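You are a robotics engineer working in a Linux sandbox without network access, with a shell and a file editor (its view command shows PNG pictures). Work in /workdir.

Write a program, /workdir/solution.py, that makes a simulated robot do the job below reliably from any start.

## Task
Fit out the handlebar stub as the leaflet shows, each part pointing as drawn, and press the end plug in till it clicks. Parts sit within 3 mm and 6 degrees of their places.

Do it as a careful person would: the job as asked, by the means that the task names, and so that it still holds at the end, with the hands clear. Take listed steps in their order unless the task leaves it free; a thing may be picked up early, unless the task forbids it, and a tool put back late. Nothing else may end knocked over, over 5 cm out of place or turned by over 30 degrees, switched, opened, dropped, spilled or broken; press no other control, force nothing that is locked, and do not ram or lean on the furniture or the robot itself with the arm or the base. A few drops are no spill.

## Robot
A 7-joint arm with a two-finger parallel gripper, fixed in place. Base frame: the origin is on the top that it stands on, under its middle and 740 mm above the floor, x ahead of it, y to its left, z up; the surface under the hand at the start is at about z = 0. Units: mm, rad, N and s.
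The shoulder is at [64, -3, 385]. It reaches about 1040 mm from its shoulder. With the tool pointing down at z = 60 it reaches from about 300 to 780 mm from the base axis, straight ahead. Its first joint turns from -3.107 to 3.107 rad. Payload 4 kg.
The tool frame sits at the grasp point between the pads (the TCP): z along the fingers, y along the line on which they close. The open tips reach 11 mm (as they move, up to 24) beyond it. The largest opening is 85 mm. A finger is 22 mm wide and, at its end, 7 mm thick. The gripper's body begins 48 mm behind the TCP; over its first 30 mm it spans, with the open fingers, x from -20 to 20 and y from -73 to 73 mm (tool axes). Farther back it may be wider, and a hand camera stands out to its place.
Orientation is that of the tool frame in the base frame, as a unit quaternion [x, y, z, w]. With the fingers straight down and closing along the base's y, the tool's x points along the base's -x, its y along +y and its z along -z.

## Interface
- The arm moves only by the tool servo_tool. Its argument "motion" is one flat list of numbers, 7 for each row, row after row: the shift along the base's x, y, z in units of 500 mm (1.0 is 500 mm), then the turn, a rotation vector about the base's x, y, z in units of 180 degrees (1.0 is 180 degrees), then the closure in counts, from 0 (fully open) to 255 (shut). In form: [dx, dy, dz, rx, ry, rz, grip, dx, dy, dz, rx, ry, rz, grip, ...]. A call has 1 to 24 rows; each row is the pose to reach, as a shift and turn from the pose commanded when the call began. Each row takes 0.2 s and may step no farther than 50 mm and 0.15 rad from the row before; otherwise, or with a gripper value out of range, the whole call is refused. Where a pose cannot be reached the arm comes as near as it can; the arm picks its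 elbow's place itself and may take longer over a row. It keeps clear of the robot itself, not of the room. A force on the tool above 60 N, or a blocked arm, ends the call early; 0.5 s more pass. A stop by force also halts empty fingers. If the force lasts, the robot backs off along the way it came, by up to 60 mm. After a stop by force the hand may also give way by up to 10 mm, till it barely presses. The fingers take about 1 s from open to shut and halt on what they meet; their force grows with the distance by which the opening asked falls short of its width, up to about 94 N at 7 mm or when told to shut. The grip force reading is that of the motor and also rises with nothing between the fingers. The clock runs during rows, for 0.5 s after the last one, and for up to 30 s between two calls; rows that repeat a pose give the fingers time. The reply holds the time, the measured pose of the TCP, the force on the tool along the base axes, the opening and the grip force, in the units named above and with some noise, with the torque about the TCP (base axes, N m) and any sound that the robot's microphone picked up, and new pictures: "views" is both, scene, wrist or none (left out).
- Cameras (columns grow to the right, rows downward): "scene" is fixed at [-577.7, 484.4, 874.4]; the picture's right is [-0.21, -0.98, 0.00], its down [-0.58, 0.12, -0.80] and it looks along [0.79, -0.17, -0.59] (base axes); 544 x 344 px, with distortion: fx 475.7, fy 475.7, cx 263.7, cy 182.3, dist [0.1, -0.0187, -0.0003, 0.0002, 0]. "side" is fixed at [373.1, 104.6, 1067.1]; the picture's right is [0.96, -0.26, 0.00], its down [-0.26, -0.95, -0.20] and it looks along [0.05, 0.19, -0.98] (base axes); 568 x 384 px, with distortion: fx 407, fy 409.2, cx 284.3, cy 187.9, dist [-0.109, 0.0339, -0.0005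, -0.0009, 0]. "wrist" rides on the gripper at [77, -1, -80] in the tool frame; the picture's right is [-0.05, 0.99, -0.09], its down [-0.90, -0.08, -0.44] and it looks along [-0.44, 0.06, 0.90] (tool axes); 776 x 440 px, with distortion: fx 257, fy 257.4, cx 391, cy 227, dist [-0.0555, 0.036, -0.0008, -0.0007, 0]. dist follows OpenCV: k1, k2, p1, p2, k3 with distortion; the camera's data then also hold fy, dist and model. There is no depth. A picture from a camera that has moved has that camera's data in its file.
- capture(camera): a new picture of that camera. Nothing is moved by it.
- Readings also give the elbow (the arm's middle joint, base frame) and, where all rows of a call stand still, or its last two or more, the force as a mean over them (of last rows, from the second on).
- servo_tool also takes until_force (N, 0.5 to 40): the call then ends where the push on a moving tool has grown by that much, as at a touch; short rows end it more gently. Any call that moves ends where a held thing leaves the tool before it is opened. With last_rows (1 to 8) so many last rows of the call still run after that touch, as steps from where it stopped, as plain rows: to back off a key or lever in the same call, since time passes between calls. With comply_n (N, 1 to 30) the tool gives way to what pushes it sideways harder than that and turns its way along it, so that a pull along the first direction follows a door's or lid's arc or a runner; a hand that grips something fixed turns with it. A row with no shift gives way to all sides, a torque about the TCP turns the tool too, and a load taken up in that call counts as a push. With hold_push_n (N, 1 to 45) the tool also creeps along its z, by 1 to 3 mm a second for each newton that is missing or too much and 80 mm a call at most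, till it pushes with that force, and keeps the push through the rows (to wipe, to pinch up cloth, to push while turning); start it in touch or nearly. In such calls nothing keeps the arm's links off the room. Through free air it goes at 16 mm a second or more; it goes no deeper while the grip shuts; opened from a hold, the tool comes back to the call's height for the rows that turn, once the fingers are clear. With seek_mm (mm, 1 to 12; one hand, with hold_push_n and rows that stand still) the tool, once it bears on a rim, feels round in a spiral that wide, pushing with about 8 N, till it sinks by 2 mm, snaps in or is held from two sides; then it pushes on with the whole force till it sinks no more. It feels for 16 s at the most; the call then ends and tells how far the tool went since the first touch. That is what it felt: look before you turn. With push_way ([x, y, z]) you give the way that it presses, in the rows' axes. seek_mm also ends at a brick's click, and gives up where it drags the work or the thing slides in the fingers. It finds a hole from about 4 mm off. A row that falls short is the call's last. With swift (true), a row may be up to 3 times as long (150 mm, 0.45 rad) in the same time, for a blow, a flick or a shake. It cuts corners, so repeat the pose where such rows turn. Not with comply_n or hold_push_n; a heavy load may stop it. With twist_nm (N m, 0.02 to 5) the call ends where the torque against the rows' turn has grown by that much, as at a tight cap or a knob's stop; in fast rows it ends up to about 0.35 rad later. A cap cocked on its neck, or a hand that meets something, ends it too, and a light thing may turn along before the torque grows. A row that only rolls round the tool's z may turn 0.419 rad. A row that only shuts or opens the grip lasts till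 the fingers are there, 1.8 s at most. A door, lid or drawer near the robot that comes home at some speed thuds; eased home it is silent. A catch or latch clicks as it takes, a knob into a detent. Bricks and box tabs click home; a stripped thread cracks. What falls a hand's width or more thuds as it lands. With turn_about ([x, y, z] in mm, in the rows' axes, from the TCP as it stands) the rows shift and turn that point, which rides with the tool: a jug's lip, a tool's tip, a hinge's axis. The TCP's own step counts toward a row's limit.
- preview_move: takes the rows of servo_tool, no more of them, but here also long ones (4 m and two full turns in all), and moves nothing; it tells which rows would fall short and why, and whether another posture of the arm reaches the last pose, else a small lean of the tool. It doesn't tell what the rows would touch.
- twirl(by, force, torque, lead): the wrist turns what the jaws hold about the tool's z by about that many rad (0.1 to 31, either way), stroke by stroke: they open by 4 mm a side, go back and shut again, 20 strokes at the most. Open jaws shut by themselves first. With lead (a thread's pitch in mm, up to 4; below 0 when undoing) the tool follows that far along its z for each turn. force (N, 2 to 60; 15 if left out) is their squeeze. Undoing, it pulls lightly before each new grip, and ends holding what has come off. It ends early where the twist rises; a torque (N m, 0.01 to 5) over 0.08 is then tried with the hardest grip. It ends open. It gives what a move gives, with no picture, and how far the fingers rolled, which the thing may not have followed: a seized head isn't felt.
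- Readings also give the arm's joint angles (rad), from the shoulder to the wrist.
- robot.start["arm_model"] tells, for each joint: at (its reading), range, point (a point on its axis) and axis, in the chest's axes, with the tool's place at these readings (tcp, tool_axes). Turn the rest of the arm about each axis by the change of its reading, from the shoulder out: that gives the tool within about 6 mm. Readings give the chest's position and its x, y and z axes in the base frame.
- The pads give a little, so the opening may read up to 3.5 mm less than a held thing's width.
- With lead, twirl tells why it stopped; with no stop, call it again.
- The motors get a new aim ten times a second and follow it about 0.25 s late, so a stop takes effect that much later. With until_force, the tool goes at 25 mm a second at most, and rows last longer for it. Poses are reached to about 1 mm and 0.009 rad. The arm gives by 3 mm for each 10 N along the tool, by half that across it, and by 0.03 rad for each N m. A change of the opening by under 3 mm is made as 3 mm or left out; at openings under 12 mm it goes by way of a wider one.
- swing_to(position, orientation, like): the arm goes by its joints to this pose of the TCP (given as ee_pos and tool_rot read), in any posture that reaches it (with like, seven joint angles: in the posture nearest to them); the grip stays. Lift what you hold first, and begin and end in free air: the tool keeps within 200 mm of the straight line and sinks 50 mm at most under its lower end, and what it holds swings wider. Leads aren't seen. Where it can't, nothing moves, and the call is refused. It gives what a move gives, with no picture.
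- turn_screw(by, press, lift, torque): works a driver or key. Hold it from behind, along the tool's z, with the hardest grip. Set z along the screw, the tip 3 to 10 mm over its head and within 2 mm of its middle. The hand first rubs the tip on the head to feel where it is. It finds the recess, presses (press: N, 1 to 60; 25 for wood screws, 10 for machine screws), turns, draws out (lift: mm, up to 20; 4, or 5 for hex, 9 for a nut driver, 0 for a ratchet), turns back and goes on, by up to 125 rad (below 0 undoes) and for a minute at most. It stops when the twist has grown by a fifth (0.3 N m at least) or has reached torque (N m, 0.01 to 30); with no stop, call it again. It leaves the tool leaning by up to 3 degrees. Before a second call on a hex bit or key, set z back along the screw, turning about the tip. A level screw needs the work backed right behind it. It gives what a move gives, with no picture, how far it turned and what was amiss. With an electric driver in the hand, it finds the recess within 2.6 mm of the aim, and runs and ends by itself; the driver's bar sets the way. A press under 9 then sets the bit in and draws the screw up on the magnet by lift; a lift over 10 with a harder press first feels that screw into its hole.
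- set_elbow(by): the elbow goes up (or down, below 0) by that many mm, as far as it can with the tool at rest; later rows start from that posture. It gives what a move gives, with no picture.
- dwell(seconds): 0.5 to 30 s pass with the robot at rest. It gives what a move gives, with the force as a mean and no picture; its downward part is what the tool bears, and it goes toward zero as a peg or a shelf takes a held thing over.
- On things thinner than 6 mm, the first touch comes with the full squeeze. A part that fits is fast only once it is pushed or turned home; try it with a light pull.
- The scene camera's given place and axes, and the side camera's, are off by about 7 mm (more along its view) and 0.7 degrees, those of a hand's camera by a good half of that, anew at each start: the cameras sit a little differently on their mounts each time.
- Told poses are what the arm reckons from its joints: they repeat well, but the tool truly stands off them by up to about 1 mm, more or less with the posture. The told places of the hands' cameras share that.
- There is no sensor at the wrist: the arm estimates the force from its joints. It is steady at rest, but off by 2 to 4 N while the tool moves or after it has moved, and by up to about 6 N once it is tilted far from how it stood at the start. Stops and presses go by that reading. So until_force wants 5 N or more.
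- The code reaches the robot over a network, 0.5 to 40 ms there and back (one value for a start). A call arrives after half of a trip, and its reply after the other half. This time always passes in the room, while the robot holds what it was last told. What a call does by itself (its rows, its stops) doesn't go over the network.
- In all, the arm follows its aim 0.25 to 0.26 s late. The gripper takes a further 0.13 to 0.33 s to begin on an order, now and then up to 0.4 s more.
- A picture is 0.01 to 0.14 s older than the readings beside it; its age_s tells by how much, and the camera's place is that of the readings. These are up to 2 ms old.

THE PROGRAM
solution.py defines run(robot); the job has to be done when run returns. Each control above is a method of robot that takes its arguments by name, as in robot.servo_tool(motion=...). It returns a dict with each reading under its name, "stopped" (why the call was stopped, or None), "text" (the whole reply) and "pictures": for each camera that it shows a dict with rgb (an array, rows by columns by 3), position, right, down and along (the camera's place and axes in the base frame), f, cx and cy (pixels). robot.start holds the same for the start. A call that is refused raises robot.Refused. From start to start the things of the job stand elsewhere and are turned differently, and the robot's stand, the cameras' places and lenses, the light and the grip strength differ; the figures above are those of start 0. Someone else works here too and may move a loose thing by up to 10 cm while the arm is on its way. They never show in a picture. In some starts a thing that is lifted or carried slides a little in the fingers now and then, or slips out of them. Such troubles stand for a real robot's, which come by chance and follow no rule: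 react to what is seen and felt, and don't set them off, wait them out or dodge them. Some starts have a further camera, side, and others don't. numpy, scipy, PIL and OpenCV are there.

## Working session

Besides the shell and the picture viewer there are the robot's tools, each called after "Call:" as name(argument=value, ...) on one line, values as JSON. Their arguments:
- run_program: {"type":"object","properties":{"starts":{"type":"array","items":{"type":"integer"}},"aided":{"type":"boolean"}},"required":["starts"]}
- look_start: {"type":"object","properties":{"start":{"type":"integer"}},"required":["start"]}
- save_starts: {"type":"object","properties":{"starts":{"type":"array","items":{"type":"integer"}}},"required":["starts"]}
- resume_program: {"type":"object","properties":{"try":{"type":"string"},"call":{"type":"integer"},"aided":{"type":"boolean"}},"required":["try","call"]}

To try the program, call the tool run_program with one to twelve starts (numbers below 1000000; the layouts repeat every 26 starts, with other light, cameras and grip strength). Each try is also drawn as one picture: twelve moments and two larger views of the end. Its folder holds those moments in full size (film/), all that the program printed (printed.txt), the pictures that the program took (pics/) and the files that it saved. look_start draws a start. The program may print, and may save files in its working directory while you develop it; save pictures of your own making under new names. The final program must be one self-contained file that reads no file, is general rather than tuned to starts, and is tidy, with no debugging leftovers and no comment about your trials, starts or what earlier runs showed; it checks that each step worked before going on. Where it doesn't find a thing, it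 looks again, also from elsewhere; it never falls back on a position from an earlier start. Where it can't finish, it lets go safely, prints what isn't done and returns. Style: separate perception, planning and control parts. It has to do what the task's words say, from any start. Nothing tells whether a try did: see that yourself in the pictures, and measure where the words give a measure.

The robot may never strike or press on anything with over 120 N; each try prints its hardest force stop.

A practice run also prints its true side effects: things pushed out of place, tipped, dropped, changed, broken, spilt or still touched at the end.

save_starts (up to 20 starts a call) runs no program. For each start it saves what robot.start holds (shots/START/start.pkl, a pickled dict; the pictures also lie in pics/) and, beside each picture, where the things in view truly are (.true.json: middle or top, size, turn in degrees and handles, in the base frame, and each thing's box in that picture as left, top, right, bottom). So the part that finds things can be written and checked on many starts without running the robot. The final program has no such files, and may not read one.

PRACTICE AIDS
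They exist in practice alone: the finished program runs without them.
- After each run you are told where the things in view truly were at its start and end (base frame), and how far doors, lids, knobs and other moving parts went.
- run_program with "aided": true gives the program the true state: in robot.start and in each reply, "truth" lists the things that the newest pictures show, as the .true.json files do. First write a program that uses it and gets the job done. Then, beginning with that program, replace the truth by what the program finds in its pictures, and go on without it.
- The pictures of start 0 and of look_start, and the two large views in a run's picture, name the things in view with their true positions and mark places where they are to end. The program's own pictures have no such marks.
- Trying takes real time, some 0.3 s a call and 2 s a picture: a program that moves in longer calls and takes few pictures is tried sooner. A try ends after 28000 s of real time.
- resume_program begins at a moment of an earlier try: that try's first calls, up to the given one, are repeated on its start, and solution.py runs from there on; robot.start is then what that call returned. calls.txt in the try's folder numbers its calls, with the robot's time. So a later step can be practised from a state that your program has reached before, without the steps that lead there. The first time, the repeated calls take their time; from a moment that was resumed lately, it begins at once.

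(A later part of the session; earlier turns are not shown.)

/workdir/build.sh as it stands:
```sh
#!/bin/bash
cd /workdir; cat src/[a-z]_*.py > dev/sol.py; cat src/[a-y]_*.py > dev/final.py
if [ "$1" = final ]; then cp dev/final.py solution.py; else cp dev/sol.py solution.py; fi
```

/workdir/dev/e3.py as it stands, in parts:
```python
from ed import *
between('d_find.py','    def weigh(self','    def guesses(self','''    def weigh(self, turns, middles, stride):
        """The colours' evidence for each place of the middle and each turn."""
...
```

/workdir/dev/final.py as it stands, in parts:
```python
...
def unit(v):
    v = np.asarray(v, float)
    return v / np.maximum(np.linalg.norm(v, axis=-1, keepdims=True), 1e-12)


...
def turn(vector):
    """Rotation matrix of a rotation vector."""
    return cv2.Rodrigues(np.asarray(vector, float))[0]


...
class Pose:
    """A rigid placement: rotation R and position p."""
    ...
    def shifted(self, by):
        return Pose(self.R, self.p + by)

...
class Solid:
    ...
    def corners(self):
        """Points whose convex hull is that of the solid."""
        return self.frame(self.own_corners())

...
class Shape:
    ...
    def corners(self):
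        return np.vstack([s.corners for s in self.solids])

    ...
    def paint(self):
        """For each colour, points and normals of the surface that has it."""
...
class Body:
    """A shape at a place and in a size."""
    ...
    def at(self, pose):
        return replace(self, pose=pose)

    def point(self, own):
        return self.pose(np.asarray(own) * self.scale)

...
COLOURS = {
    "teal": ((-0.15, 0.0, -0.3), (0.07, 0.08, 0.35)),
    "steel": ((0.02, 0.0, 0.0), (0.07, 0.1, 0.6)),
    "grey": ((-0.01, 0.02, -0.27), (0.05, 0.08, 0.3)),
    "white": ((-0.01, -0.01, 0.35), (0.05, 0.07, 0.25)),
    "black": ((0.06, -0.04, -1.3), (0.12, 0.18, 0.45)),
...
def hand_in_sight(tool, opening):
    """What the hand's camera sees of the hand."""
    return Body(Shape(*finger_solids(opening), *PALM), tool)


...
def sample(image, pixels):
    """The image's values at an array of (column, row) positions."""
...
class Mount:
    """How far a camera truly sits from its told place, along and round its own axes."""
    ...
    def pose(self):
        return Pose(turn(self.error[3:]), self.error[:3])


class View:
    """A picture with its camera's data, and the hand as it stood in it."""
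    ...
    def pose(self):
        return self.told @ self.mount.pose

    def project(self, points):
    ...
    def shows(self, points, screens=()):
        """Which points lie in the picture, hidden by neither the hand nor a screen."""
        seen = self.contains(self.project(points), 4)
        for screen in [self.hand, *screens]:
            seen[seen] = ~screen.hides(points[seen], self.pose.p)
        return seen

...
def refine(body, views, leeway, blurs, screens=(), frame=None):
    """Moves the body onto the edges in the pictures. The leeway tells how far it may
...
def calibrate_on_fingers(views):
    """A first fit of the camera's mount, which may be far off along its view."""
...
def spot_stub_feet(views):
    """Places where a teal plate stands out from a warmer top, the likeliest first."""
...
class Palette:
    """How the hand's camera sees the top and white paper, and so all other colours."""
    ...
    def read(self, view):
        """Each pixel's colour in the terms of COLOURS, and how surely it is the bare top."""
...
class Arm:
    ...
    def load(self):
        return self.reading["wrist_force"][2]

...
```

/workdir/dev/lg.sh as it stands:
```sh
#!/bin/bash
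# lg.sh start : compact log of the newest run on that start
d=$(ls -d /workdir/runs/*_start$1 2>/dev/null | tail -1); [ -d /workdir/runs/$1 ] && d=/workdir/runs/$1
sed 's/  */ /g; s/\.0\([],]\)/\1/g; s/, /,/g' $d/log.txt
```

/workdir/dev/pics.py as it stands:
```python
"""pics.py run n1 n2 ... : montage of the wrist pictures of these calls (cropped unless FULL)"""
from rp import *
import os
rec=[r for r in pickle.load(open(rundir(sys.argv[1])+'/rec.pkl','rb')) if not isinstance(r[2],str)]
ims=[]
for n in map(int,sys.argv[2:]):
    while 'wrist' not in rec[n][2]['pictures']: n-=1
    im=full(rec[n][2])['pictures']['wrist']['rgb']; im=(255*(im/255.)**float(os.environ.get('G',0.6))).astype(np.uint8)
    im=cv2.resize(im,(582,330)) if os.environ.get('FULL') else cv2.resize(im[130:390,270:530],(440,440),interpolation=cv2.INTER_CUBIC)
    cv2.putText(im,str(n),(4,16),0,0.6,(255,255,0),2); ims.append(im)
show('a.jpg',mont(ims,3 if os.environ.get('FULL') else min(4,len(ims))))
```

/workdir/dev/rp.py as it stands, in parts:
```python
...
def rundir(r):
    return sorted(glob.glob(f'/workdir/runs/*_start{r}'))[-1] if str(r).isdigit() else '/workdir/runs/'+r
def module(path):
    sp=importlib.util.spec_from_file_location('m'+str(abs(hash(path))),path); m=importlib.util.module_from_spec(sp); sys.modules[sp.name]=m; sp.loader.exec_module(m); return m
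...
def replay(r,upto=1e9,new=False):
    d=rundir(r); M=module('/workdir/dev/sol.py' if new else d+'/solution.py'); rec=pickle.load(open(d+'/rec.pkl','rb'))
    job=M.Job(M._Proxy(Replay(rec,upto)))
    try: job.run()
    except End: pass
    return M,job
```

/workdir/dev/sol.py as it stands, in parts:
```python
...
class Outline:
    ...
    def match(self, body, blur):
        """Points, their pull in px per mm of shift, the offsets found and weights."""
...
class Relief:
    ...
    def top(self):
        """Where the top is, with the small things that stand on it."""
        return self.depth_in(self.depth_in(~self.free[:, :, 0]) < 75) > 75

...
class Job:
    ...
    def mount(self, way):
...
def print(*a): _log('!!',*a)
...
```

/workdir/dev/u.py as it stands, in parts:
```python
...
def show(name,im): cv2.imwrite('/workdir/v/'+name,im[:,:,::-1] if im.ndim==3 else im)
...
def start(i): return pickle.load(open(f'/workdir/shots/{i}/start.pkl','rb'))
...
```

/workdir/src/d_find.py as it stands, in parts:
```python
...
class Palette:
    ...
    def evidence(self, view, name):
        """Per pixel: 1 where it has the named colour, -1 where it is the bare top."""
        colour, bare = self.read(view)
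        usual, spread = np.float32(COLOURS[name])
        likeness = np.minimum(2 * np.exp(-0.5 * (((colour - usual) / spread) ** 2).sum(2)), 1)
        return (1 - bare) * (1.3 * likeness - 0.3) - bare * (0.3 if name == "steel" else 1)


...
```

Call:
save_starts(starts=[120,121,122,123,124,125,126,127,128,129,130,131,132,133,134,135,136,137,138,139])

```text
shots/120: start.pkl, pics/000_scene.true.json, pics/000_wrist.true.json, pics/000_side.true.json
shots/121: start.pkl, pics/000_scene.true.json, pics/000_wrist.true.json, pics/000_side.true.json
shots/122: start.pkl, pics/000_scene.true.json, pics/000_wrist.true.json, pics/000_side.true.json
shots/123: start.pkl, pics/000_scene.true.json, pics/000_wrist.true.json, pics/000_side.true.json
shots/124: start.pkl, pics/000_scene.true.json, pics/000_wrist.true.json, pics/000_side.true.json
shots/125: start.pkl, pics/000_scene.true.json, pics/000_wrist.true.json, pics/000_side.true.json
shots/126: start.pkl, pics/000_scene.true.json, pics/000_wrist.true.json, pics/000_side.true.json
shots/127: start.pkl, pics/000_scene.true.json, pics/000_wrist.true.json, pics/000_side.true.json
shots/128: start.pkl, pics/000_scene.true.json, pics/000_wrist.true.json, pics/000_side.true.json
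shots/129: start.pkl, pics/000_scene.true.json, pics/000_wrist.true.json, pics/000_side.true.json
shots/130: start.pkl, pics/000_scene.true.json, pics/000_wrist.true.json, pics/000_side.true.json
shots/131: start.pkl, pics/000_scene.true.json, pics/000_wrist.true.json, pics/000_side.true.json
shots/132: start.pkl, pics/000_scene.true.json, pics/000_wrist.true.json, pics/000_side.true.json
shots/133: start.pkl, pics/000_scene.true.json, pics/000_wrist.true.json, pics/000_side.true.json
shots/134: start.pkl, pics/000_scene.true.json, pics/000_wrist.true.json, pics/000_side.true.json
shots/135: start.pkl, pics/000_scene.true.json, pics/000_wrist.true.json, pics/000_side.true.json
shots/136: start.pkl, pics/000_scene.true.json, pics/000_wrist.true.json, pics/000_side.true.json
shots/137: start.pkl, pics/000_scene.true.json, pics/000_wrist.true.json, pics/000_side.true.json
shots/138: start.pkl, pics/000_scene.true.json, pics/000_wrist.true.json, pics/000_side.true.json
shots/139: start.pkl, pics/000_scene.true.json, pics/000_wrist.true.json, pics/000_side.true.json
```

```bash
cd /workdir/dev; cat > t44.py <<'E'
"""colour samples of every painted face over all saved starts"""
from rp import *
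import json
M=module('/workdir/dev/final.py'); out=[]
for d in sorted(glob.glob('/workdir/shots/*'),key=lambda d:int(d.split('/')[-1])):
    st=pickle.load(open(d+'/start.pkl','rb')); T=json.load(open(d+'/pics/000_wrist.true.json'))['things']
    tool=M.Pose(M.Rotation.from_quat(st['tool_rot']).as_matrix(),st['ee_pos'])
    v=M.View(st['pictures']['wrist'],M.Mount(),M.hand_in_sight(tool,85.2)); M.calibrate_on_fingers([v])
    spots=M.spot_stub_feet([M.View(p,M.Mount()) for p in st['pictures'].values()])
    if not len(spots): print(d,'no spot'); continue
    try: pal=M.Palette([v],spots[0])
    except Exception as e: print(d,e); continue
    col,bare=pal.read(v)
    for t in T:
        k=[k for k in M.LEAFLET_ORDER if t['name'].endswith(k.name)]
        if not k or t['tilt']>3: continue
        k=k[0]; b=M.Body(k.shape,M.Pose(M.turn(M.Z*t['yaw']*M.DEG)),max(t['size'])/(np.ptp(k.shape.corners,axis=0).max()+.5))
        own=(k.shape.corners.min(0)+k.shape.corners.max(0))/2
        b=b.at(b.pose.shifted(t['centre']-b.point(own)))
        if v.shows(b.skin).mean()<0.95: continue
        b=M.refine(b,[v],(3,3,0,0,0,0),(2.5,1.5,1))
        eye=M.unit(v.pose.p-b.middle)@b.pose.R
        for name,(P,N) in k.shape.paint.items():
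            P=b.point(P); w=np.maximum(N@eye,0)*v.shows(P); px=v.project(P[w>0])
            if len(px): out.append((int(d.split('/')[-1]),k.name,name,M.sample(col,px),M.sample(bare,px),w[w>0],pal.white,pal.top))
pickle.dump(out,open('/tmp/col.pkl','wb'))
E
python t44.py; cat > t45.py <<'E'
from rp import *
M=module('/workdir/dev/final.py'); D=pickle.load(open('/tmp/col.pkl','rb'))
def ev(name,c,bare,new):
    u,s=np.float32(M.COLOURS[name]); c=c.copy()
    if new and np.hypot(*u[:2])>0.5:
        k=np.clip(c[...,:2]@u[:2]/(u[:2]@u[:2]),1,None); c[...,1]/=k; c[...,0]/=k**new
    l=np.minimum(2*np.exp(-0.5*(((c-u)/s)**2).sum(-1)),1)
    return (1-bare)*(1.3*l-0.3)-bare*(0.3 if name=='steel' else 1)
for key in sorted({d[1:3] for d in D}):
    R=[d for d in D if d[1:3]==key]
    med=np.array([np.median(d[3][d[5]>0.5] if (d[5]>.5).any() else d[3],0) for d in R])
    print(key,len(R),'pct',*[np.percentile(med[:,i],[0,5,50,95,100]).round(2) for i in range(3)])
    for new in (0,0.5):
        sh=np.array([ev(key[1],d[3],d[4],new)@d[5]/d[5].sum() for d in R]); o=np.argsort(sh)
        if not new or key[1] in('brass','yellow','orange','blue'): print('      ',new,'med',np.median(sh).round(2),' '.join(f'{R[i][0]}:{sh[i]:.2f}' for i in o[:6]))
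E
python t45.py | sed 's/  */ /g'
```

```text
('bar end', 'blue') 66 pct [-0.51 -0.42 -0.23 -0.11 -0.01] [0.36 0.47 0.65 0.78 0.82] [-0.42 -0.34 -0.11 0.1 0.31]
 0 med 0.75 101:0.35 127:0.47 35:0.47 126:0.48 121:0.54 125:0.54
 0.5 med 0.78 101:0.35 126:0.48 127:0.51 117:0.55 37:0.55 125:0.56
('bell', 'black') 72 pct [-0.01 0.03 0.11 0.22 0.24] [-0.64 -0.59 -0.15 0. 0.02] [-1.28 -1.17 -0.75 -0.27 -0.1 ]
 0 med 0.18 12:-0.49 131:-0.35 101:-0.34 27:-0.30 10:-0.29 36:-0.28
('bell', 'brass') 72 pct [0.08 0.15 0.24 0.32 0.36] [-1.32 -1.07 -0.72 -0.45 -0.22] [-0.78 -0.63 -0.26 -0.07 0.05]
 0 med 0.68 18:0.16 38:0.34 108:0.36 14:0.36 123:0.39 124:0.42
 0.5 med 0.77 18:0.16 14:0.36 123:0.42 124:0.42 110:0.51 22:0.52
('brake lever', 'black') 66 pct [0.01 0.01 0.07 0.17 0.2 ] [-0.34 -0.24 -0.06 0.01 0.03] [-1.26 -1.08 -0.89 -0.52 -0.32]
 0 med 0.41 9:-0.33 130:-0.13 17:-0.12 104:-0.07 5:-0.01 22:0.05
('brake lever', 'steel') 66 pct [-0.08 -0.03 0.02 0.08 0.11] [-0.18 -0.15 -0.02 0.04 0.07] [-0.49 -0.37 -0.12 0.26 0.33]
 0 med 0.62 18:0.14 20:0.19 131:0.20 109:0.22 119:0.24 7:0.27
('end plug', 'white') 77 pct [-0.09 -0.07 -0.01 0.04 0.15] [-0.18 -0.07 -0.01 0.03 0.06] [-0.65 -0.13 0.35 0.51 0.61]
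 0 med 0.76 26:-0.95 105:-0.60 3:-0.37 25:-0.13 133:-0.06 12:-0.01
('gear shifter', 'grey') 72 pct [-0.07 -0.03 -0. 0.05 0.1 ] [-0.21 -0.07 0.01 0.06 0.09] [-0.51 -0.44 -0.27 -0.13 0.01]
 0 med 0.49 1:-0.48 37:0.12 101:0.13 108:0.15 15:0.21 31:0.22
('gear shifter', 'white') 72 pct [-0.09 -0.07 -0.03 -0. 0.1 ] [-0.22 -0.03 0.01 0.05 0.07] [-0.13 0.12 0.32 0.49 0.6 ]
 0 med 0.99 1:-0.99 32:0.16 10:0.42 136:0.53 30:0.58 108:0.63
('gear shifter', 'yellow') 72 pct [0.02 0.06 0.13 0.19 0.22] [-1.22 -1.02 -0.63 -0.43 -0.37] [-0.34 -0.09 0.13 0.34 0.42]
 0 med 0.74 24:0.20 26:0.22 124:0.38 20:0.40 108:0.41 110:0.41
 0.5 med 0.76 24:0.20 26:0.22 124:0.38 110:0.41 20:0.42 23:0.44
('lock ring', 'orange') 147 pct [0.07 0.22 0.45 0.58 0.68] [-0.98 -0.88 -0.57 -0.29 -0.06] [-0.94 -0.3 -0.06 0.19 0.4 ]
 0 med 0.88 133:-0.60 24:-0.50 35:-0.38 32:-0.23 22:-0.05 127:-0.03
 0.5 med 0.95 133:-0.60 24:-0.50 35:-0.38 32:-0.23 22:-0.05 127:0.05
('rubber grip', 'black') 72 pct [-0.04 -0.02 0.02 0.08 0.1 ] [-0.24 -0.1 -0.02 0.04 0.06] [-1.5 -1.5 -0.98 -0.76 -0.72]
 0 med 0.76 18:0.44 14:0.45 107:0.52 118:0.64 15:0.64 17:0.64
```

```bash
cd /workdir; python - <<'E'
import sys; sys.path.insert(0,'/workdir/dev'); from ed import *
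sub('d_find.py','''        """Per pixel: 1 where it has the named colour, -1 where it is the bare top."""
''','''        """Per pixel: 1 where it has the named colour, -1 where it is the bare top.
        A vivid colour may be any amount more vivid."""
''')
sub('d_find.py','''        likeness = np.minimum(''','''        if np.hypot(*usual[:2]) > 0.5:
            vividness = np.maximum(colour[..., :2] @ usual[:2] / (usual[:2] @ usual[:2]), 1)
            colour = colour / vividness[..., None] ** np.float32((0.5, 1, 0))
        likeness = np.minimum(''')
E
./build.sh; (cd dev; python t43.py 30 bell 603 76); dev/lg.sh 29 | awk '/PLAN end plug/{n++} n==1' | grep -v 'swing' | sed -n '1p;8,48p' | cut -c1-150
```

```text
seeds [[602.  74.   7.]] True
[606.6, 67.9, -1.1] yaw -150.0 up [0.0, 0.0, 1.0] [608.4, 65.3, -1.1] yaw -151.9 up [-0.0, 0.0, 1.0] 0.4410797516046383 0.5671575551773592
PLAN end plug stub [((0,0,4),0,0,0) open 48 n2 c0.00 at [466,347,9] tilt 0] [((0,0,4),0,0,0) open 39 n2 c0.20 at [453,264,218] tilt 0] 0.2s
 follow top end plug d [0.1,-0.1,0] rot [-0,0,-0] sup 0.77>0.78 | err [-0.5,-0.9,-1.7] yaw 0.0 tilt 0/0
 #810 2048s servo 15r [0.1,-0.1,-60] 10 -> [467.2,346.9,71] F [-2,1,-2] w 47.9 0.1 
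 #811 2049s servo 1r [0,0,0] -> [466.9,346.8,70.9] F [-1,1,-2] w 47.9 0.0 PIC 
 follow top end plug d [0,-0.1,0.1] rot [-0,0,-0] sup 0.82>0.84 | err [-0.5,-1.1,-1.6] yaw 0.0 tilt 0/0
 #812 2052s servo 10r [0,-0.1,-39.9] 10 -> [466.8,346.5,30.6] F [0,2,-2] w 47.9 0.1 
 #813 2053s servo 1r [0,0,0] -> [466.8,346.5,31] F [0,2,-2] w 47.9 0.1 PIC 
 follow top end plug d [0.1,0.1,0.1] rot [-0,0,-0] sup 0.68>0.70 | err [-0.4,-1,-1.5] yaw 0.0 tilt 0/0
 #814 2055s servo 3r [0,0,0] -> [466.9,346.5,31.1] F [0,2,-2] w 29.7 23.9 
 route (39,[274,274,290,290,290,290,290,290,290,290,290]) 0.0s
 #815 2060s servo 24r [-1,-6.5,242.7] -> [465,340.5,273.4] F [-2,0,-2] w 29.7 23.8 
 #816 2065s servo 24r [-4.2,-26.4,16.8] -> [461.4,314.2,290.3] F [-0,2,-1] w 29.7 23.8 
 #817 2071s servo 24r [-4.2,-26.4,0] -> [457.2,287.8,290.5] F [-1,1,-2] w 29.7 24.1 
 #818 2076s servo 22r [-3.9,-24.2,0] -> [453.4,263.7,290.4] F [-0,0,-3] w 29.7 24.0 
 #819 2076s servo 2r [0,0,-17] -> [453.5,262.8,273.4] F [-2,0,-2] w 29.7 23.8 
 #820 2077s servo 1r [0,0,0] -> [453.2,263,273.7] F [-2,0,-2] w 29.7 23.5 PIC 
 follow hand end plug d [-0.1,-0,-0] rot [0,0,0] sup 0.42>0.43 | err [-0.2,0.1,-1.9] yaw 0.0 tilt 0/0
 tube [-0.17,0.1,0.01]
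 #821 2078s servo 2r [-0.7,0.1,-16.9] -> [452.8,263.7,256.2] F [-3,0,-0] w 29.7 23.4 
 #822 2079s servo 1r [0,0,0] -> [452.9,263.7,256.7] F [-3,0,-0] w 29.7 23.2 PIC 
 follow hand end plug d [-0.1,0,-0] rot [-0,0,0] sup 0.46>0.47 | err [-0.6,-0.3,-0.8] yaw 0.0 tilt 0/0
 tube [0.12,-0.02,-0.01]
 #823 2080s servo 1r [0.4,-0.1,-1.1] -> [453,263.5,255.6] F [-3,0,-0] w 29.7 23.9 
 rim 251.4 end [452.9,263.5,240.5]
 #824 2084s servo 16r [0,0,-12] 15 -> [452.4,263.7,247.7] F [-4,-1,8] w 29.7 23.2 
 #825 2086s servo 7r [0.5,-0.2,-4.3] 15 -> [453.6,263.7,245.5] F [-6,-1,12] w 29.7 23.0 
 #826 2087s servo 1r [0,0,0] -> [453.7,263.7,245] F [-6,-0,11] w 29.7 23.2 PIC 
 follow hand end plug d [2,-0,-4.1] rot [-0.6,1.7,0] sup 0.30>0.62 | err [2.1,-0.1,1.6] yaw 0.0 tilt 2/2
!! Step 8,end plug: it didn't go onto the tube.
 #827 2089s servo 6r [0.8,0.2,78] -> [453.9,263.6,317.2] F [0,-0,-3] w 29.7 22.8 
 #828 2090s servo 1r [-0.2,0.1,4.2] -> [453.8,263.6,321.6] F [1,-0,-3] w 29.7 22.5 
 #830 2093s servo 5r [0,0,-48] -> [451.6,262.8,268.8] F [-2,0,-1] w 29.7 22.4 
 #831 2094s servo 1r [0,0,0] -> [451.5,262.6,269.3] F [-2,0,-1] w 29.7 22.3 PIC 
 follow hand end plug d [-0.1,-0,-0.1] rot [-0,0,0] sup 0.34>0.37 | err [2.2,0.4,0.8] yaw 0.0 tilt 0/4
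 tube [-0.28,-0.06,0.02]
 #832 2095s servo 2r [-0.2,-0.1,-17] -> [450.7,262.9,252] F [-3,1,-1] w 29.7 22.4 
 #833 2096s servo 1r [0,0,0] -> [451.4,262.7,252.6] F [-3,1,-1] w 29.7 22.5 PIC 
 follow hand end plug d [-0.1,-0,-0.1] rot [-0,0,0] sup 0.35>0.38 | err [2,0.5,1.2] yaw 0.0 tilt 0/4
 tube [0.08,0.03,-0.01]
 #834 2097s servo 1r [0.4,0.1,-1.1] -> [451.3,262.7,251.5] F [-3,1,-1] w 29.7 22.8 
 rim 247.3 end [451.7,262.8,236.3]
 #835 2101s servo 16r [0,0,-12] 15 -> [455.2,264.1,247] F [1,1,11] w 29.7 22.4 
```

```bash
cd /workdir; cat > dev/t46.py <<'E'
import glob,re,os,sys
name=sys.argv[1]
for d in sorted(sum([glob.glob('/workdir/runs/'+a+'*') for a in sys.argv[2:]],[])):
    if not os.path.exists(d+'/log.txt'): continue
    on=False; rim=None; out=[]; prev=0
    for l in open(d+'/log.txt'):
        if l.startswith('PLAN'): on=name in l[:20]
        m=re.match(r'\s+rim (\S+)',l)
        if on and m: rim=float(m[1]); out.append(f'|{prev:.0f}N'); n=0
        m=re.search(r'#(\d+) (\d+)s (\w+) (\d+)r.*-> \[(.*?), (.*?), (.*?)\] F \[(.*?), (.*?), (.*?)\] w (\S+) (\S+)',l)
        if m: prev=float(m[12])
        if m and rim:
            if float(m[12])<0.5 or float(m[7])>rim+10: rim=None
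            elif 'PIC' not in l: out.append(f"{float(m[7])-rim:.1f}:{float(m[10]):.0f}"+'t'*('touch' in l))
    if out: print(d[14:],' '.join(out[:30]))
E
python dev/t46.py plug 02 040 05; cd dev; python pics.py 29 822 826 833 837
```

```text
021_start12 |46N -6.4:4 -6.6:4 -9.5:6
022_start14 |39N -5.7:7 -5.7:8 -6.5:2t
022_start15 |33N -5.7:5 -6.7:7 -8.0:1t
022_start16 |44N -4.3:6 -7.0:9 -7.4:10
022_start17 |72N -3.7:10 -6.5:11 -6.8:14
023_start20 |40N -4.7:7 -7.7:7
023_start21 |53N -1.5:11 -1.5:21 -9.4:3
040_start22 |51N -6.1:4
040_start24 |55N -3.5:10 -6.8:13 -6.8:13 -6.9:2
040_start25 |54N -3.7:10 -6.4:14
050_start18 |22N -7.0:6
050_start19 |50N -3.3:7 -6.5:12 -6.5:12
050_start24 |55N -3.7:9 -6.5:13 -6.5:13
051_start26 |37N -3.8:10 -6.7:12
051_start27 |48N -3.5:8 -7.1:10
051_start28 |56N -3.9:8 -8.0:9
052_start23 |31N -6.6:5
052_start29 |24N -3.7:8 -5.9:12 |23N -0.3:11 -5.9:12 -8.5:10 |24N -3.9:7 -5.8:10 |23N -1.8:10 -5.5:11 -8.1:11 |22N -3.6:8 -4.1:15 -4.1:23 -3.6:1t
052_start31 |55N -7.3:2
```

View /workdir/v/a.jpg

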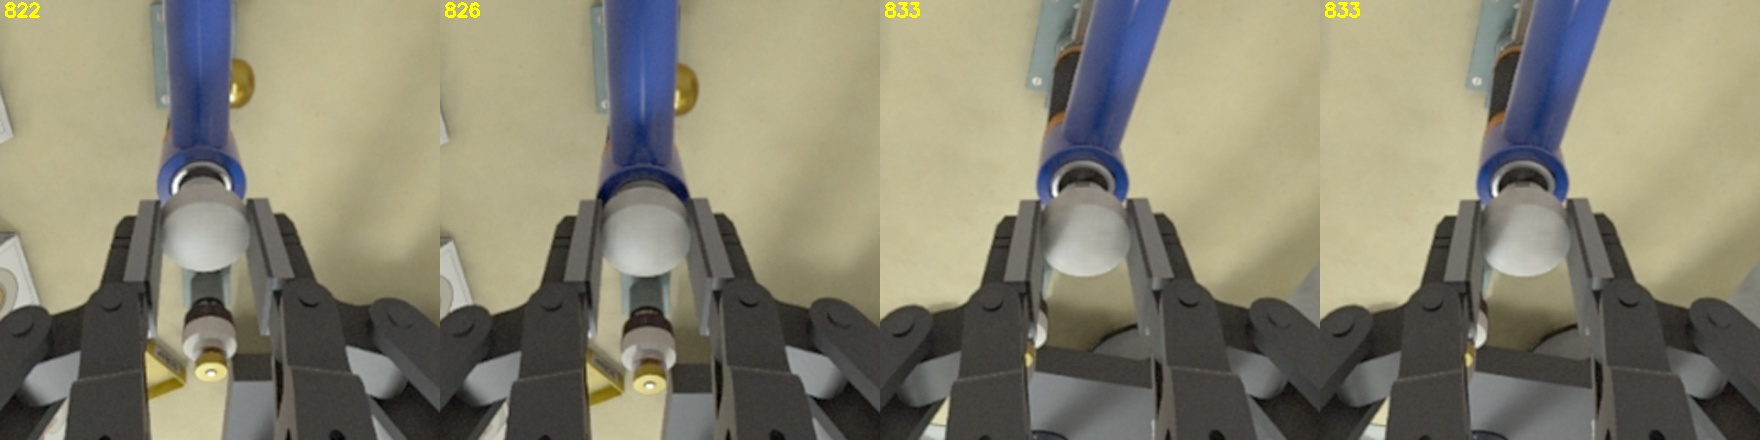

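```bash
cd /workdir; python - <<'E'
import pickle,numpy as np
R=[r for r in pickle.load(open('/workdir/runs/052_start29/rec.pkl','rb')) if not isinstance(r[2],str)]
for i in range(822,840):
    r=R[i][2]; t=[t for t in r.get('truth',[]) if 'plug' in t['name']]
    if t: print(i,r['ee_pos'][2],t[0]['centre'],t[0]['foot_top_z'],t[0].get('tilt'),r['wrist_force'][2])
E
dev/lg.sh 29 | grep '^scene'; grep -n '' runs/052_start29/calls.txt | sed -n '811,817p' | cut -c1-120
cat > solution.py <<'E'
import numpy as np
def run(robot):
    O,C=(0, 13.1, 31.9, 52.1, 69.5, 85.2), (255, 215, 160, 100, 50, 0)
    for s in (4,7,10,13,17,22,29.4):
        r=robot.servo_tool(motion=[0,0,0,0,0,0,round(np.interp(29.4-s,O,C))]*3,views='none')
        print(s,r['grip_width'],r['grip_force'],r['ee_pos'])
E
```

```text
822 256.7 [454.0, 264.0, 232.0] [220.0, 245.0] 0 -0.3
823 255.6 [454.0, 264.0, 231.0] [219.0, 244.0] 0 -0.2
824 247.7 [453.0, 264.0, 223.0] [211.0, 236.0] 0 7.5
825 245.5 [454.0, 264.0, 222.0] [209.0, 235.0] 2 12.3
826 245.0 [454.0, 264.0, 222.0] [209.0, 235.0] 2 11.3
827 317.2 [454.0, 264.0, 294.0] [281.0, 308.0] 2 -2.8
828 321.6 [454.0, 264.0, 299.0] [286.0, 312.0] 2 -3.2
829 317.3 [451.0, 263.0, 295.0] [281.0, 309.0] 4 -2.8
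830 268.8 [451.0, 263.0, 246.0] [232.0, 260.0] 4 -0.7
831 269.3 [451.0, 263.0, 247.0] [233.0, 261.0] 4 -0.9
832 252.0 [450.0, 263.0, 230.0] [216.0, 243.0] 4 -0.7
833 252.6 [451.0, 263.0, 230.0] [216.0, 244.0] 4 -1.0
834 251.5 [451.0, 263.0, 229.0] [215.0, 243.0] 4 -0.6
835 247.0 [453.0, 264.0, 226.0] [208.0, 244.0] 17 11.1
836 241.4 [455.0, 264.0, 225.0] [204.0, 245.0] 27 11.7
837 238.8 [454.0, 264.0, 226.0] [206.0, 245.0] 22 10.2
838 238.8 [454.0, 264.0, 226.0] [206.0, 245.0] 22 10.3
839 306.9 [448.0, 262.0, 294.0] [277.0, 311.0] 14 -3.7
scene [453.3,263.5,-6.8] yaw 2.0 up [0,0,1] 1.07 top 214.3 mount [-1.1,-3.1,3.7] 23s
811:811 2049.1 s servo_tool
812:812 2051.9 s servo_tool
813:813 2052.6 s servo_tool
814:814 2054.6 s servo_tool
815:815 2060.0 s servo_tool
816:816 2065.3 s servo_tool
817:817 2070.6 s servo_tool
```

Call:
resume_program(try="052_start29", call=813, aided=true)

```text
start 29: the program ran to its end; ended at 2061 s after 7 calls; force stops 0; side effects: stub plug is still touched; picture: runs/055_start29/film.png
truly, at the start (base frame, mm): gear shifter middle [772.0, 362.0, 2.0], turned -46.0 degrees; brake lever middle [410.0, 378.0, 51.0], turned -71.0 degrees; brass bell middle [584.0, 287.0, 16.0], turned 109.0 degrees; lock ring middle [408.0, 149.0, 0.0], turned -72.0 degrees; rubber grip middle [323.0, 273.0, 46.0], turned -124.0 degrees; lock ring middle [545.0, 207.0, 0.0], turned 40.0 degrees; blue bar end middle [623.0, 56.0, 7.0], turned 157.0 degrees; end plug middle [467.0, 348.0, 7.0], turned 11.0 degrees; felt wheel middle [164.0, 243.0, 81.0], turned 2.0 degrees; worn wheel middle [164.0, 243.0, 62.0], turned 2.0 degrees
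truly, at the end (base frame, mm): gear shifter middle [423.0, 263.0, 26.0], turned 3.0 degrees; brake lever middle [476.0, 265.0, 90.0], turned 3.0 degrees; brass bell middle [453.0, 250.0, 72.0], turned -2.0 degrees; lock ring middle [454.0, 264.0, 69.0], turned 56.0 degrees; rubber grip middle [454.0, 264.0, 126.0], turned 47.0 degrees; lock ring middle [453.0, 264.0, 183.0], turned 68.0 degrees; blue bar end middle [502.0, 266.0, 200.0], turned 2.0 degrees; end plug middle [466.0, 347.0, 7.0], turned 11.0 degrees; handlebar leaflet middle [570.0, 555.0, 125.0], turned 4.0 degrees; new wheel middle [58.0, 245.0, 4.0], turned -43.0 degrees
4 29.7 18.9 [466.8, 346.5, 31.2]
7 29.7 24.2 [466.8, 346.5, 31.2]
10 29.7 39.8 [466.8, 346.5, 31.2]
13 29.7 39.4 [466.8, 346.5, 31.2]
17 29.7 40.2 [466.8, 346.5, 31.2]
22 29.7 39.8 [466.8, 346.5, 31.2]
29.4 29.7 39.7 [466.8, 346.5, 31.2]
```

```bash
cd /workdir; ./build.sh; cat runs/0*/log.txt | grep -o ' w [0-9.]* [0-9.]*' | awk '{print $3}' | sort -n | tail -1; sed -n '/^class Rod/,/^class Shape/p' src/a_geometry.py; cat > dev/t47.py <<'E'
from rp import *
from dataclasses import replace
ims=[]; S=[]
for r in ('052_start31','052_start23','051_start27'):
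    L=open(rundir(r)+'/log.txt').read().split('\n'); i=[i for i,l in enumerate(L) if 'follow hand end plug' in l][0]; n=int(L[i-1].split()[0][1:])
    M,job=replay(r,n); arm=job.arm; part=job.hold.part
    view=M.View(arm.reading["pictures"]["wrist"], arm.mount, M.hand_in_sight(arm.pose, arm.opening)); b=part.body
    S.append((arm.reading,arm.mount.error,b.pose.R,b.pose.p,b.scale))
    im=view.rgb; k=5; c=view.project(b.point(4*M.Z)).astype(int); x0,y0=c[0]-45,c[1]-45
    im=cv2.resize(im[y0:y0+90,x0:x0+90],None,fx=k,fy=k,interpolation=cv2.INTER_CUBIC)
    a=np.linspace(0,6.28,60)
    for rr,z in ((14,7.8),(14,0.3)):
      for p in view.project(b.point(np.c_[rr*np.cos(a),rr*np.sin(a),z+0*a])): cv2.circle(im,tuple(((p-(x0,y0)+.5)*k).astype(int)),1,(255,0,0),-1)
    ims.append(im)
show('a.jpg',np.hstack(ims)); pickle.dump(S,open('/tmp/plug.pkl','wb'))
E
cd dev; python t47.py
```

```text
95.1
class Rod(Solid):
    """A cylinder from a to b, hollow if it has a bore. Rims are its sharp ends."""

    def __init__(self, colour, a, b, radius, bore=0.0, rims=(0, 1)):
        along = np.subtract(b, a, dtype=float)
        self.colour, self.radius, self.bore, self.rims = colour, radius, bore, rims
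        self.length = np.linalg.norm(along)
        self.frame = Pose(turn_onto(Z, unit(along)), a)

    def own_corners(self):
        return np.vstack([circle_samples(self.radius, z, self.radius * np.pi / 12)
                          for z in (0, self.length)])[:, :3]

    def own_distance(self, q):
        r = np.hypot(q[..., 0], q[..., 1])
        across = np.maximum(r - self.radius, self.bore - r) if self.bore else r - self.radius
        return corner_distance([across, np.abs(q[..., 2] - self.length / 2) - self.length / 2])

    def own_spans(self, start, step, swell):
        a, b = slab_span(start[:, 2], step[:, 2], -swell, self.length + swell)
        c, d = ball_span(start[:, :2], step[:, :2], self.radius + swell)
        a, b = np.maximum(a, c), np.minimum(b, d)
        if not self.bore:
            return [(a, b)]
        c, d = ball_span(start[:, :2], step[:, :2], self.bore - swell)
        return [(a, np.minimum(b, c)), (np.maximum(a, d), b)]

    def own_edges(self, eye, pitch):
        found = [circle_samples(r, end * self.length, pitch)
                 for end in self.rims for r in (self.radius, self.bore) if r]
        spread = np.arccos(self.radius / max(np.hypot(eye[0], eye[1]), self.radius))
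        for side in (-spread, spread):
            foot = self.radius * heading(bearing(eye) + side)
            found.append(line_samples(foot, foot + self.length * Z, pitch))
        return found

    def waists(self, up):
        middle, axis = self.frame(self.length / 2 * Z), self.frame.R[:, 2]
        sides = ([unit(np.cross(axis, up))] if abs(axis @ up) < 0.98
                 else [self.frame.R @ heading(k * np.pi / 4) for k in range(4)])
        return ([(middle, across, 2 * self.radius) for across in sides]
                + [(centre, axis, self.length) for centre in self.face_spots(middle, up)])


class Dome(Solid):
    """Half of a ball that caps a rod at a, stretched so that it ends at b."""

    def __init__(self, colour, a, b, radius):
        along = np.subtract(b, a, dtype=float)
        self.colour, self.radius = colour, radius
        self.axes = np.array([radius, radius, np.linalg.norm(along)])
        self.frame = Pose(turn_onto(Z, unit(along)), a)

    def own_corners(self):
        return np.vstack([circle_samples(np.cos(a), np.sin(a), np.pi / 12)
                          for a in np.linspace(0, 1.5, 7)])[:, :3] * self.axes

    def own_distance(self, q):
        round_side = (np.linalg.norm(q / self.axes, axis=-1) - 1) * self.axes.min()
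        return np.maximum(round_side, -q[..., 2])

    def own_spans(self, start, step, swell):
        a, b = slab_span(start[:, 2], step[:, 2], -swell, self.axes[2] + swell)
        c, d = ball_span(start / self.axes, step / self.axes, 1 + swell / self.radius)
        return [(np.maximum(a, c), np.minimum(b, d))]

    def own_edges(self, eye, pitch):
        eye = eye / self.axes
        near = min(1 / np.linalg.norm(eye), 0.99)
        limb = circle_samples(np.sqrt(1 - near ** 2), near, pitch / self.radius)
        limb = (limb.reshape(-1, 3) @ turn_onto(Z, unit(eye)).T * self.axes).reshape(-1, 6)
        return [limb[limb[:, 2] > 0]]


class Shape:
```

View /workdir/v/a.jpg

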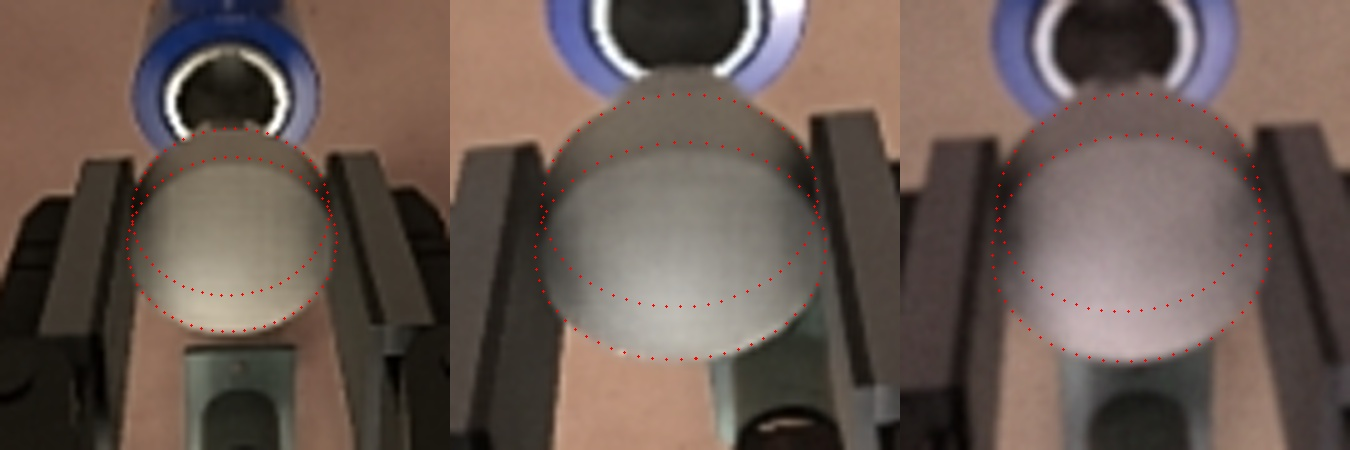

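```bash
cd /workdir; ls; wc -l src/*; cat build.sh
```

```text
build.sh
dev
pics
runs
shots
solution.py
src
start0
v
   448 src/a_geometry.py
   232 src/b_models.py
   231 src/c_vision.py
   152 src/d_find.py
    46 src/e_relief.py
   237 src/f_scene.py
   596 src/h_plan.py
   146 src/m_control.py
   490 src/p_job.py
    69 src/z_debug.py
  2647 total
#!/bin/bash
cd /workdir; cat src/[a-z]_*.py > dev/sol.py; cat src/[a-y]_*.py > dev/final.py
if [ "$1" = final ]; then cp dev/final.py solution.py; else cp dev/sol.py solution.py; fi
```

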